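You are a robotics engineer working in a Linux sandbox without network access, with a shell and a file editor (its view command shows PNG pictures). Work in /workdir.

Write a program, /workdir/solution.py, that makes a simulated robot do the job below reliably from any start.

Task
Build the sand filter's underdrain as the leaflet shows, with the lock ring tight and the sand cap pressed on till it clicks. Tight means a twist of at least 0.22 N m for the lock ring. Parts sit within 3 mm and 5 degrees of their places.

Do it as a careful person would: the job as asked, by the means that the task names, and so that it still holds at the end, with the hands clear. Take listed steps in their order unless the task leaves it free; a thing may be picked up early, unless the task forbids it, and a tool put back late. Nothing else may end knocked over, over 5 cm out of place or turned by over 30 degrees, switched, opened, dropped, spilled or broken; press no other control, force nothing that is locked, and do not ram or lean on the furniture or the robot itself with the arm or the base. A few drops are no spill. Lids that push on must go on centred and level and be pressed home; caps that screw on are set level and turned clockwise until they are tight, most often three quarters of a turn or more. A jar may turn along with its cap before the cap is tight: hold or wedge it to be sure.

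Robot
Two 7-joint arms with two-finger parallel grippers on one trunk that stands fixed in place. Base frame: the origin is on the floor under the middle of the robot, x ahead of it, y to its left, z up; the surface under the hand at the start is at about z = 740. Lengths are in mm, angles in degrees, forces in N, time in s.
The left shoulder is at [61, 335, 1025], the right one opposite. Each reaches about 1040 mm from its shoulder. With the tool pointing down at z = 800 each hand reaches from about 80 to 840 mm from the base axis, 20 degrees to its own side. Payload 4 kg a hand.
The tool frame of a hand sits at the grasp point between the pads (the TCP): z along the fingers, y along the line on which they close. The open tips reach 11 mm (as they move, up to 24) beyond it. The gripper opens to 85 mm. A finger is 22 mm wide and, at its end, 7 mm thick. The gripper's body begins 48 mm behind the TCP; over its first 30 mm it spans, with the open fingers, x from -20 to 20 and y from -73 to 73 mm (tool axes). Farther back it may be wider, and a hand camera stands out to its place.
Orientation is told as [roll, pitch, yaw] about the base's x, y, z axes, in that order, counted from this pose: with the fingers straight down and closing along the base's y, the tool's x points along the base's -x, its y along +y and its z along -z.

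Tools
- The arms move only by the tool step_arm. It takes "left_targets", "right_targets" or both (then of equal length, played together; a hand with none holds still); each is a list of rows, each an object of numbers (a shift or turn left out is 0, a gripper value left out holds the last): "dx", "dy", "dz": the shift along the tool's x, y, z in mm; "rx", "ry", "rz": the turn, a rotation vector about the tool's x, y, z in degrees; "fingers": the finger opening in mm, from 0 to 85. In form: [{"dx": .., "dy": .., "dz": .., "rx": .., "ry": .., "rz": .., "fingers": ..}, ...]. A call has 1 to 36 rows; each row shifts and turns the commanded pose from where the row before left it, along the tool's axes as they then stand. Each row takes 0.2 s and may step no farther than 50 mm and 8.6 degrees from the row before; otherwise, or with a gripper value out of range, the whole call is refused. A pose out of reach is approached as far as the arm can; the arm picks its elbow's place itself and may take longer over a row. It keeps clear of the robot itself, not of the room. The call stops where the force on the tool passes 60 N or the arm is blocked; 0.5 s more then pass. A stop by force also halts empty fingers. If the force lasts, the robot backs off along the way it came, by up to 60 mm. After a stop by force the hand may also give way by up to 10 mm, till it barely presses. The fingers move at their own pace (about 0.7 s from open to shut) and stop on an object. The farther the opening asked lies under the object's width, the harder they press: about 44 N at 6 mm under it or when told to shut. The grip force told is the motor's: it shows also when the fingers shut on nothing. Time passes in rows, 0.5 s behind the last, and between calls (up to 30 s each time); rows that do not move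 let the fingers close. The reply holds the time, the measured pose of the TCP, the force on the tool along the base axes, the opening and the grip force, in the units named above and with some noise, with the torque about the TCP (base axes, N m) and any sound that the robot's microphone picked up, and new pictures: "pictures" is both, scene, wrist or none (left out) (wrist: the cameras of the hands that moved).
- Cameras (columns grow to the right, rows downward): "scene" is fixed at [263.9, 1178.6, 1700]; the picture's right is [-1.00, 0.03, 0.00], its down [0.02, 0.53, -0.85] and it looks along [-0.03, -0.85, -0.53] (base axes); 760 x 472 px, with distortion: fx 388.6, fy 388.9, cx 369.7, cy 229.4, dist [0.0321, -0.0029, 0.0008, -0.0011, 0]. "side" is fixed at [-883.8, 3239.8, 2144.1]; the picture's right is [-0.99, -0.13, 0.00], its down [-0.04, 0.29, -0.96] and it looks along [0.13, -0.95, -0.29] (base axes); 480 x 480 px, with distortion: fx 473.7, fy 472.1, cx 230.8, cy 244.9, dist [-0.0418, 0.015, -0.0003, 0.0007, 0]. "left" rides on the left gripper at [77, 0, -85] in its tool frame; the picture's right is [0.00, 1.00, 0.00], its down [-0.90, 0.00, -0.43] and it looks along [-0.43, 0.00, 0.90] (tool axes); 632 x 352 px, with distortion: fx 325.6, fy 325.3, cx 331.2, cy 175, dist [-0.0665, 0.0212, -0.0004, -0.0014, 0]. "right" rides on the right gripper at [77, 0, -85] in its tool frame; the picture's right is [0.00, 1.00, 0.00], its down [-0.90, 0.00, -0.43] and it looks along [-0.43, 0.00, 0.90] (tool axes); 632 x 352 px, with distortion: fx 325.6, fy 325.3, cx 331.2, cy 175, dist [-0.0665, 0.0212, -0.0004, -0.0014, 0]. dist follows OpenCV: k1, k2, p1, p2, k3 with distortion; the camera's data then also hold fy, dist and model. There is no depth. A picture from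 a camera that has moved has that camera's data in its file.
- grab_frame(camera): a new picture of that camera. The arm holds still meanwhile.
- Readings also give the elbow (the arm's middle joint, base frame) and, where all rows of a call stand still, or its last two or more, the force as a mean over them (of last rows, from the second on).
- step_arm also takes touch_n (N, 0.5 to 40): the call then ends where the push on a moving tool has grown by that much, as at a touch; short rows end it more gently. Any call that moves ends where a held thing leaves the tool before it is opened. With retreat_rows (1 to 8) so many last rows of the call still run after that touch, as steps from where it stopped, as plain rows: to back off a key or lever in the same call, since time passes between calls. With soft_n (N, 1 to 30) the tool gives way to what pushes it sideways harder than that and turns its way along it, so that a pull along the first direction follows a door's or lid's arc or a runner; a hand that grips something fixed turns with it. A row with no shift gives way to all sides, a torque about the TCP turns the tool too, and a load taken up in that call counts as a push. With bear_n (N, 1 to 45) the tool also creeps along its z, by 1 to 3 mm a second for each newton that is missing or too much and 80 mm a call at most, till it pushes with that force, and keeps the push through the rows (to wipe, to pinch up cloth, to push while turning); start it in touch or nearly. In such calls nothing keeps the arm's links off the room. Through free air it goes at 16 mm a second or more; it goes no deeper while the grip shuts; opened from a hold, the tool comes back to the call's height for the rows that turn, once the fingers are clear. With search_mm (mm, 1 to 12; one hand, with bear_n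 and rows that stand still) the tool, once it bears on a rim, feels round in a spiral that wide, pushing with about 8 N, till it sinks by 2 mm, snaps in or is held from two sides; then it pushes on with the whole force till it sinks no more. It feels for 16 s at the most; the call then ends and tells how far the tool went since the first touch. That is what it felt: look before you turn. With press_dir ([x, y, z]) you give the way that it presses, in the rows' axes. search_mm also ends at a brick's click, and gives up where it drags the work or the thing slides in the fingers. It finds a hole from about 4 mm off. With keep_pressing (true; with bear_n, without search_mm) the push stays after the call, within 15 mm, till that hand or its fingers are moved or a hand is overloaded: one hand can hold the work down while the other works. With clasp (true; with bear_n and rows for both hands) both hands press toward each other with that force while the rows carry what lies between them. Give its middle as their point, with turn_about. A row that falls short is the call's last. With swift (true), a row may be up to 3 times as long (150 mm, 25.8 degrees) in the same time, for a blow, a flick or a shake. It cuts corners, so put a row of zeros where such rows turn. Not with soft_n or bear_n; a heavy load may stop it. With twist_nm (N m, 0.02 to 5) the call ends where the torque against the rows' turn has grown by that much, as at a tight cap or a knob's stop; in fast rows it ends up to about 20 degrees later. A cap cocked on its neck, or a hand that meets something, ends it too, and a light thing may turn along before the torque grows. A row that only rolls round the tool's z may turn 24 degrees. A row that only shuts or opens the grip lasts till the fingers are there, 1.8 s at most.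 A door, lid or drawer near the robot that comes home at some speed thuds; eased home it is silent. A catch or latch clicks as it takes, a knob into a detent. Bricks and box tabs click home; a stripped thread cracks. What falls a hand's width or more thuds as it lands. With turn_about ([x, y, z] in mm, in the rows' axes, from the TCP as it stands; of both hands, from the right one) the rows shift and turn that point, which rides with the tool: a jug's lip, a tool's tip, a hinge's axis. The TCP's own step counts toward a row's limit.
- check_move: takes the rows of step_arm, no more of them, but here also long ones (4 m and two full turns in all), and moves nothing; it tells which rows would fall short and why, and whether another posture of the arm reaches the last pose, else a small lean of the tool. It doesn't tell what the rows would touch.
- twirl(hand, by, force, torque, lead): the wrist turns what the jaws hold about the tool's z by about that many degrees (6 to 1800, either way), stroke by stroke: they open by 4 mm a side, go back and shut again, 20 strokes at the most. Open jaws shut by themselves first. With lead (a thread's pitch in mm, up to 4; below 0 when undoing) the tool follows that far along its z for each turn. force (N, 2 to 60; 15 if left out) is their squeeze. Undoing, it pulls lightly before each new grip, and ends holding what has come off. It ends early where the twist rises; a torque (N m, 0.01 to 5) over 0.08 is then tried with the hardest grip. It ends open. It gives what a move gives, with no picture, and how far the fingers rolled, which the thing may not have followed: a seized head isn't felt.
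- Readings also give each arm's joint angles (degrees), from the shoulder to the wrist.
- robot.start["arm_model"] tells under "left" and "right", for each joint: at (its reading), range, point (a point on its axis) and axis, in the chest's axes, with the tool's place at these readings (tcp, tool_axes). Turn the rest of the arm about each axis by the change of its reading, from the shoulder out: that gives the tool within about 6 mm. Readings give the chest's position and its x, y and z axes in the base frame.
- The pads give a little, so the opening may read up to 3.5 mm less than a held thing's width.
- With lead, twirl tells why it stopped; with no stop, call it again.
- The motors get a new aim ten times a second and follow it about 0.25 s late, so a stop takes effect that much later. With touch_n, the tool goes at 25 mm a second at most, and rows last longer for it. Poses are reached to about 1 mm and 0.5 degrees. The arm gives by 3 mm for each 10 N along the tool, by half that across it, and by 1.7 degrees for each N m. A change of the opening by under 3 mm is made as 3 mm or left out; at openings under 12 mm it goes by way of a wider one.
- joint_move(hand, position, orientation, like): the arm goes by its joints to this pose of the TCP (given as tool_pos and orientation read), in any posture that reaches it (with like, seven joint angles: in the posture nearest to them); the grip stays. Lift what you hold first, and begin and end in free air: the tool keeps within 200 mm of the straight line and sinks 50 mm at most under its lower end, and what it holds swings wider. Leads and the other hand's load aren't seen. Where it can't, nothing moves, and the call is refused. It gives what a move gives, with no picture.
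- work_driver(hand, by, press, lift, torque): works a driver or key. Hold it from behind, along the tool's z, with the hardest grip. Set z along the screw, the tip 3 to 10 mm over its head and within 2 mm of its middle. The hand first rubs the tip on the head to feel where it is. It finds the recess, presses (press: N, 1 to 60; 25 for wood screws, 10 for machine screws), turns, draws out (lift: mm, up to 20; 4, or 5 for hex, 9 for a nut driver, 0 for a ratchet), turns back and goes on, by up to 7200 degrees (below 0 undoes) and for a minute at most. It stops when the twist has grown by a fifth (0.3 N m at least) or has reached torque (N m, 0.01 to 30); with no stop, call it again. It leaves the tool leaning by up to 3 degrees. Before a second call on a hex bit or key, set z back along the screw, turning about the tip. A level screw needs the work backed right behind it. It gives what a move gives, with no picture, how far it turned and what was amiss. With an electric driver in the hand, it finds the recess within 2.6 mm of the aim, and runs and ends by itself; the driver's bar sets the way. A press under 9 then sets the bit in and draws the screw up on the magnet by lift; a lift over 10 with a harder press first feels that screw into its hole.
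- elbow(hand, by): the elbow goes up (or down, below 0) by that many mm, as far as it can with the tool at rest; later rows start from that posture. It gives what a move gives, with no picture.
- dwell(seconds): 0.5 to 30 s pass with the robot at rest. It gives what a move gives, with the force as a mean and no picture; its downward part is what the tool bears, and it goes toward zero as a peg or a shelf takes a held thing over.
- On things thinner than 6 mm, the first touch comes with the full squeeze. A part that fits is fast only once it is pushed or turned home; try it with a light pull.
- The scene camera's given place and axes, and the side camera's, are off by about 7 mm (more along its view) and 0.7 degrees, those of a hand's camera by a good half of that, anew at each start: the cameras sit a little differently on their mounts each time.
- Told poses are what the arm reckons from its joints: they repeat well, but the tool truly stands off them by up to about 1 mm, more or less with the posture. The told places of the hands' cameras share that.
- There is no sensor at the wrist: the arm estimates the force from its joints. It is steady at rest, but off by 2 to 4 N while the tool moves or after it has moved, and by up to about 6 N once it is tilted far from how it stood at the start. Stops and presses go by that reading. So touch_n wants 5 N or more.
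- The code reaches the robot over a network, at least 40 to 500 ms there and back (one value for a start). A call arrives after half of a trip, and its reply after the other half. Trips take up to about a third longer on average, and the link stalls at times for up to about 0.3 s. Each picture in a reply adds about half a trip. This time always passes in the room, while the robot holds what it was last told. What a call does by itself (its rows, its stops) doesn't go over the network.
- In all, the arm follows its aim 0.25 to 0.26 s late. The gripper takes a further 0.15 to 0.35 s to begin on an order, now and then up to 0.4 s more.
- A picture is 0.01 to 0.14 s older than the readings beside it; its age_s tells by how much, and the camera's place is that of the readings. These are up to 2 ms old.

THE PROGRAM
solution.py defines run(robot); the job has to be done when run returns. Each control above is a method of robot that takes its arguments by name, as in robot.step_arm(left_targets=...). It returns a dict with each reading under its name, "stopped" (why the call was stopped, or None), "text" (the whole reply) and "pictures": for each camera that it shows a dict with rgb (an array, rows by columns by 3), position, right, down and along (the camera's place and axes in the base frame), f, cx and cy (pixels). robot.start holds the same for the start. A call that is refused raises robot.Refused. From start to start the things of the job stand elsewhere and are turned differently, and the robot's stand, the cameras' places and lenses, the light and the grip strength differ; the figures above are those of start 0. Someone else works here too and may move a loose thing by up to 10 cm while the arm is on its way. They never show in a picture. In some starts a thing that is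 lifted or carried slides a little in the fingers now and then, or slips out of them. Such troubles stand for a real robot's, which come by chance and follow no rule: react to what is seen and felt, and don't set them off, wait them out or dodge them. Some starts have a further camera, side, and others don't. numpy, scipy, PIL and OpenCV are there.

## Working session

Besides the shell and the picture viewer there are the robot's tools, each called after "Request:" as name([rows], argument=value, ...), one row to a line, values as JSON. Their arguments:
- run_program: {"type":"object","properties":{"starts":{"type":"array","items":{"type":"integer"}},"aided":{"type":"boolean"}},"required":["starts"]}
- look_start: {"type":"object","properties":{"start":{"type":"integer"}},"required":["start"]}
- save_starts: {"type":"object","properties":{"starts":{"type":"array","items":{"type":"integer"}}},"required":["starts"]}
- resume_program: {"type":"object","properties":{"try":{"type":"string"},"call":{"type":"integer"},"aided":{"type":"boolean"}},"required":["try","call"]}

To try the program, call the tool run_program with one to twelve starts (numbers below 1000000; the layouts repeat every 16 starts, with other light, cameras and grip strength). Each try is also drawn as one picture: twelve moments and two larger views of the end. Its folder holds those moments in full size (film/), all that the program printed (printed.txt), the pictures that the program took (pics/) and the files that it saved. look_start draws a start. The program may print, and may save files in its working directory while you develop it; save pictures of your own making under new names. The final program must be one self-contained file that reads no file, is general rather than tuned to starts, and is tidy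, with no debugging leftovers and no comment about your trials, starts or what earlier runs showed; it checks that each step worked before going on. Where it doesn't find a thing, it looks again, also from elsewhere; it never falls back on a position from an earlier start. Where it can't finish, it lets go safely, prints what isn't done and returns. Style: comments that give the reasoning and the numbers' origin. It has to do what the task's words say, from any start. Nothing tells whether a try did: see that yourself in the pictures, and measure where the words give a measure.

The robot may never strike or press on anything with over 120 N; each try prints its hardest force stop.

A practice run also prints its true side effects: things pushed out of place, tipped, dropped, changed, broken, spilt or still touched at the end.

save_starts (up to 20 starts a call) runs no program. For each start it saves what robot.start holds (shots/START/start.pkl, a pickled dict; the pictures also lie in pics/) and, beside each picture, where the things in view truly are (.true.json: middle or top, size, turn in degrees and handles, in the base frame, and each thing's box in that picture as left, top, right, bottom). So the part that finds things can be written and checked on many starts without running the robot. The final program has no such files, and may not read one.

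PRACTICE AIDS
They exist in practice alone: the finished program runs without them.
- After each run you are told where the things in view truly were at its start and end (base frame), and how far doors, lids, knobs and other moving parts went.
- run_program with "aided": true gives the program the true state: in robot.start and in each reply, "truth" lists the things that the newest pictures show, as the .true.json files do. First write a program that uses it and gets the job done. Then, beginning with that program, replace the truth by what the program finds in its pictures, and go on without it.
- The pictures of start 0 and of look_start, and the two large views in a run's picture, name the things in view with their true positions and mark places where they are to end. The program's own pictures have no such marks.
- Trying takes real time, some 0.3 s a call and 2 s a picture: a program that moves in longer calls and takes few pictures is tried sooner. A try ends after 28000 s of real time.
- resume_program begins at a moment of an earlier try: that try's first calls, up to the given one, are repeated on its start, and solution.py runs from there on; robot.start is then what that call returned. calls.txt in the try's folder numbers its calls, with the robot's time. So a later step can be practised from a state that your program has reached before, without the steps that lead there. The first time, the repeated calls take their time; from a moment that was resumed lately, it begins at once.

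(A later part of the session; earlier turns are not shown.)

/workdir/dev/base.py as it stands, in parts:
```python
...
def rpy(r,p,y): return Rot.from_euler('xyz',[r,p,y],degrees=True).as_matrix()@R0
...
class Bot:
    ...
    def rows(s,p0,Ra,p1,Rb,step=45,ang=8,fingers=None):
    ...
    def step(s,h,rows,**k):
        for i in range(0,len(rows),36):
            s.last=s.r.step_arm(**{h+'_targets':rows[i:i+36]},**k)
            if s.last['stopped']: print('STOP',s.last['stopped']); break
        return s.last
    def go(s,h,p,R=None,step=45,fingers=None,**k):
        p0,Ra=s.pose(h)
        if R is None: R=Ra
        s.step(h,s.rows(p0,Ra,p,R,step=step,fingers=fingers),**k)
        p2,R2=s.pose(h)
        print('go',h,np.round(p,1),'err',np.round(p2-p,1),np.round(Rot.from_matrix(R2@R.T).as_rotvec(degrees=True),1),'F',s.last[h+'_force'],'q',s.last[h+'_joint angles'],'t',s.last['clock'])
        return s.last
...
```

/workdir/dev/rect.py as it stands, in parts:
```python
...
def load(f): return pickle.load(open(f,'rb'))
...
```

View /tmp/a.png

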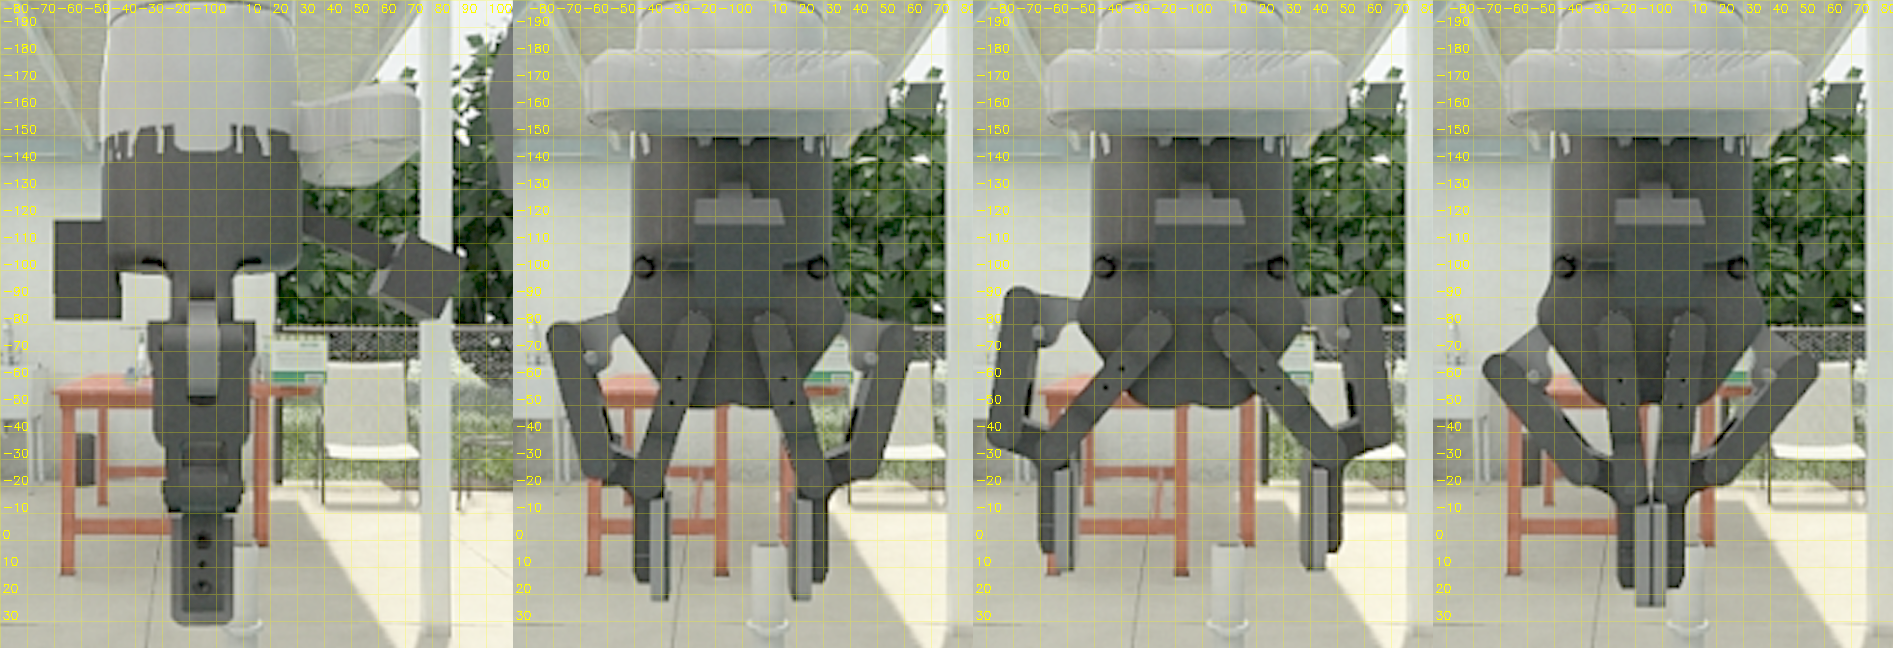

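```bash
cd /workdir
python3 -c "
import sys; sys.path.insert(0,'dev')
from rect import *; from base import *
import glob
np.set_printoptions(precision=1,suppress=True)
for f in sorted(glob.glob('runs/004_start3/c*.pkl')+glob.glob('runs/004_start3/s*.pkl')):
    p=load(f); R=rpy(*p['tool'][1])
    d=p['position']-p['tool'][0]
    print(f[16:],p['tool'][:2],R.T@d,d-R@[77,0,-85])
for s in range(6):
    st=load(f'shots/{s}/start.pkl')
    print([rpy(*st[h+'_orientation']).T@(st['pictures'][h]['position']-st[h+'_tool_pos']) for h in ('left','right')])
"
```

```text
cal0.pkl ([426.4, -22.0, 960.2], [0.2, 0.2, -20.2]) [ 75.2   0.3 -84.8] [ 1.8 -0.3 -0.2]
cal1.pkl ([498.9, -108.4, 797.9], [0.1, 0.2, -20.2]) [ 75.2   0.4 -85.2] [ 1.8 -0.2  0.2]
cal2.pkl ([508.3, 18.2, 959.8], [0.0, 0.0, -109.6]) [ 77.2   1.4 -85.1] [ 1.4 -0.2  0.1]
cal3.pkl ([483.1, -116.8, 797.7], [0.2, -0.2, -110.0]) [ 77.3   1.4 -85. ] [ 1.4 -0.2 -0. ]
cal4.pkl ([548.1, -66.0, 959.6], [-0.3, 0.0, 159.9]) [ 78.5  -0.3 -85.4] [ 1.5 -0.2  0.4]
cal5.pkl ([475.0, -100.1, 797.6], [0.4, 0.1, 160.0]) [ 78.3  -0.1 -85.2] [ 1.3 -0.4  0.2]
cal6.pkl ([465.3, -106.5, 959.1], [-0.1, -0.1, 70.3]) [ 76.7  -1.3 -85.2] [ 1.3 -0.1  0.2]
cal7.pkl ([490.7, -91.8, 798.3], [0.1, 0.0, 69.8]) [ 76.4  -1.5 -85.1] [1.6 0.  0.1]
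cap0.pkl ([479.8, -206.9, 787.4], [-0.1, 0.0, -19.7]) [ 75.3   0.1 -85.1] [ 1.6 -0.5  0.1]
cap1.pkl ([469.0, -202.1, 784.5], [-0.1, -37.4, -20.2]) [ 74.8  -0.  -84.3] [ 2.  -0.8  0.7]
cap2.pkl ([413.8, -181.8, 936.8], [-0.2, -0.2, -19.8]) [ 75.5   0.4 -85.2] [ 1.5 -0.2  0.2]
cover0.pkl ([504.3, -110.1, 783.7], [0.1, 0.1, -19.8]) [ 75.1   0.  -85.2] [ 1.8 -0.6  0.2]
cover1.pkl ([480.2, -100.9, 788.0], [0.1, -37.3, -20.4]) [ 75.5   0.1 -83.9] [ 1.7 -0.6  0. ]
cover2.pkl ([437.4, -86.2, 932.6], [0.0, -0.1, -19.6]) [ 75.4   0.3 -84.7] [ 1.6 -0.3 -0.3]
seal0.pkl ([398.0, -369.0, 781.3], [0.1, -0.1, -24.9]) [ 75.3   0.2 -84.8] [ 1.6 -0.5 -0.2]
seal2.pkl ([334.0, -337.0, 928.9], [-0.1, 0.1, -25.4]) [ 75.7   0.2 -85. ] [ 1.3 -0.4 -0. ]
shield0.pkl ([323.9, -129.4, 783.3], [0.0, -0.1, -20.2]) [ 75.4   0.3 -84.7] [ 1.6 -0.2 -0.3]
shield1.pkl ([298.9, -120.0, 786.8], [0.0, -37.3, -20.2]) [ 75.7   0.2 -84.3] [ 1.4 -0.3  0.2]
shield2.pkl ([256.1, -104.8, 931.8], [0.1, -0.1, -19.7]) [ 75.4   0.1 -84.9] [ 1.6 -0.5 -0.1]
[array([ 77.1,  -0.3, -84.7]), array([ 76.8,   1.1, -85.2])]
[array([ 76.6,  -0. , -84.7]), array([ 78. ,  -0.6, -85.1])]
[array([ 76.6,  -0.1, -84.4]), array([ 78.1,   0.6, -85.1])]
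[array([ 77.1,   0. , -84.5]), array([ 75.3,  -0. , -84.9])]
[array([ 77.6,   0.2, -84.6]), array([ 75.5,  -0.1, -84.8])]
[array([ 76.7,   0.3, -84.6]), array([ 77.5,  -0.9, -85.3])]
```

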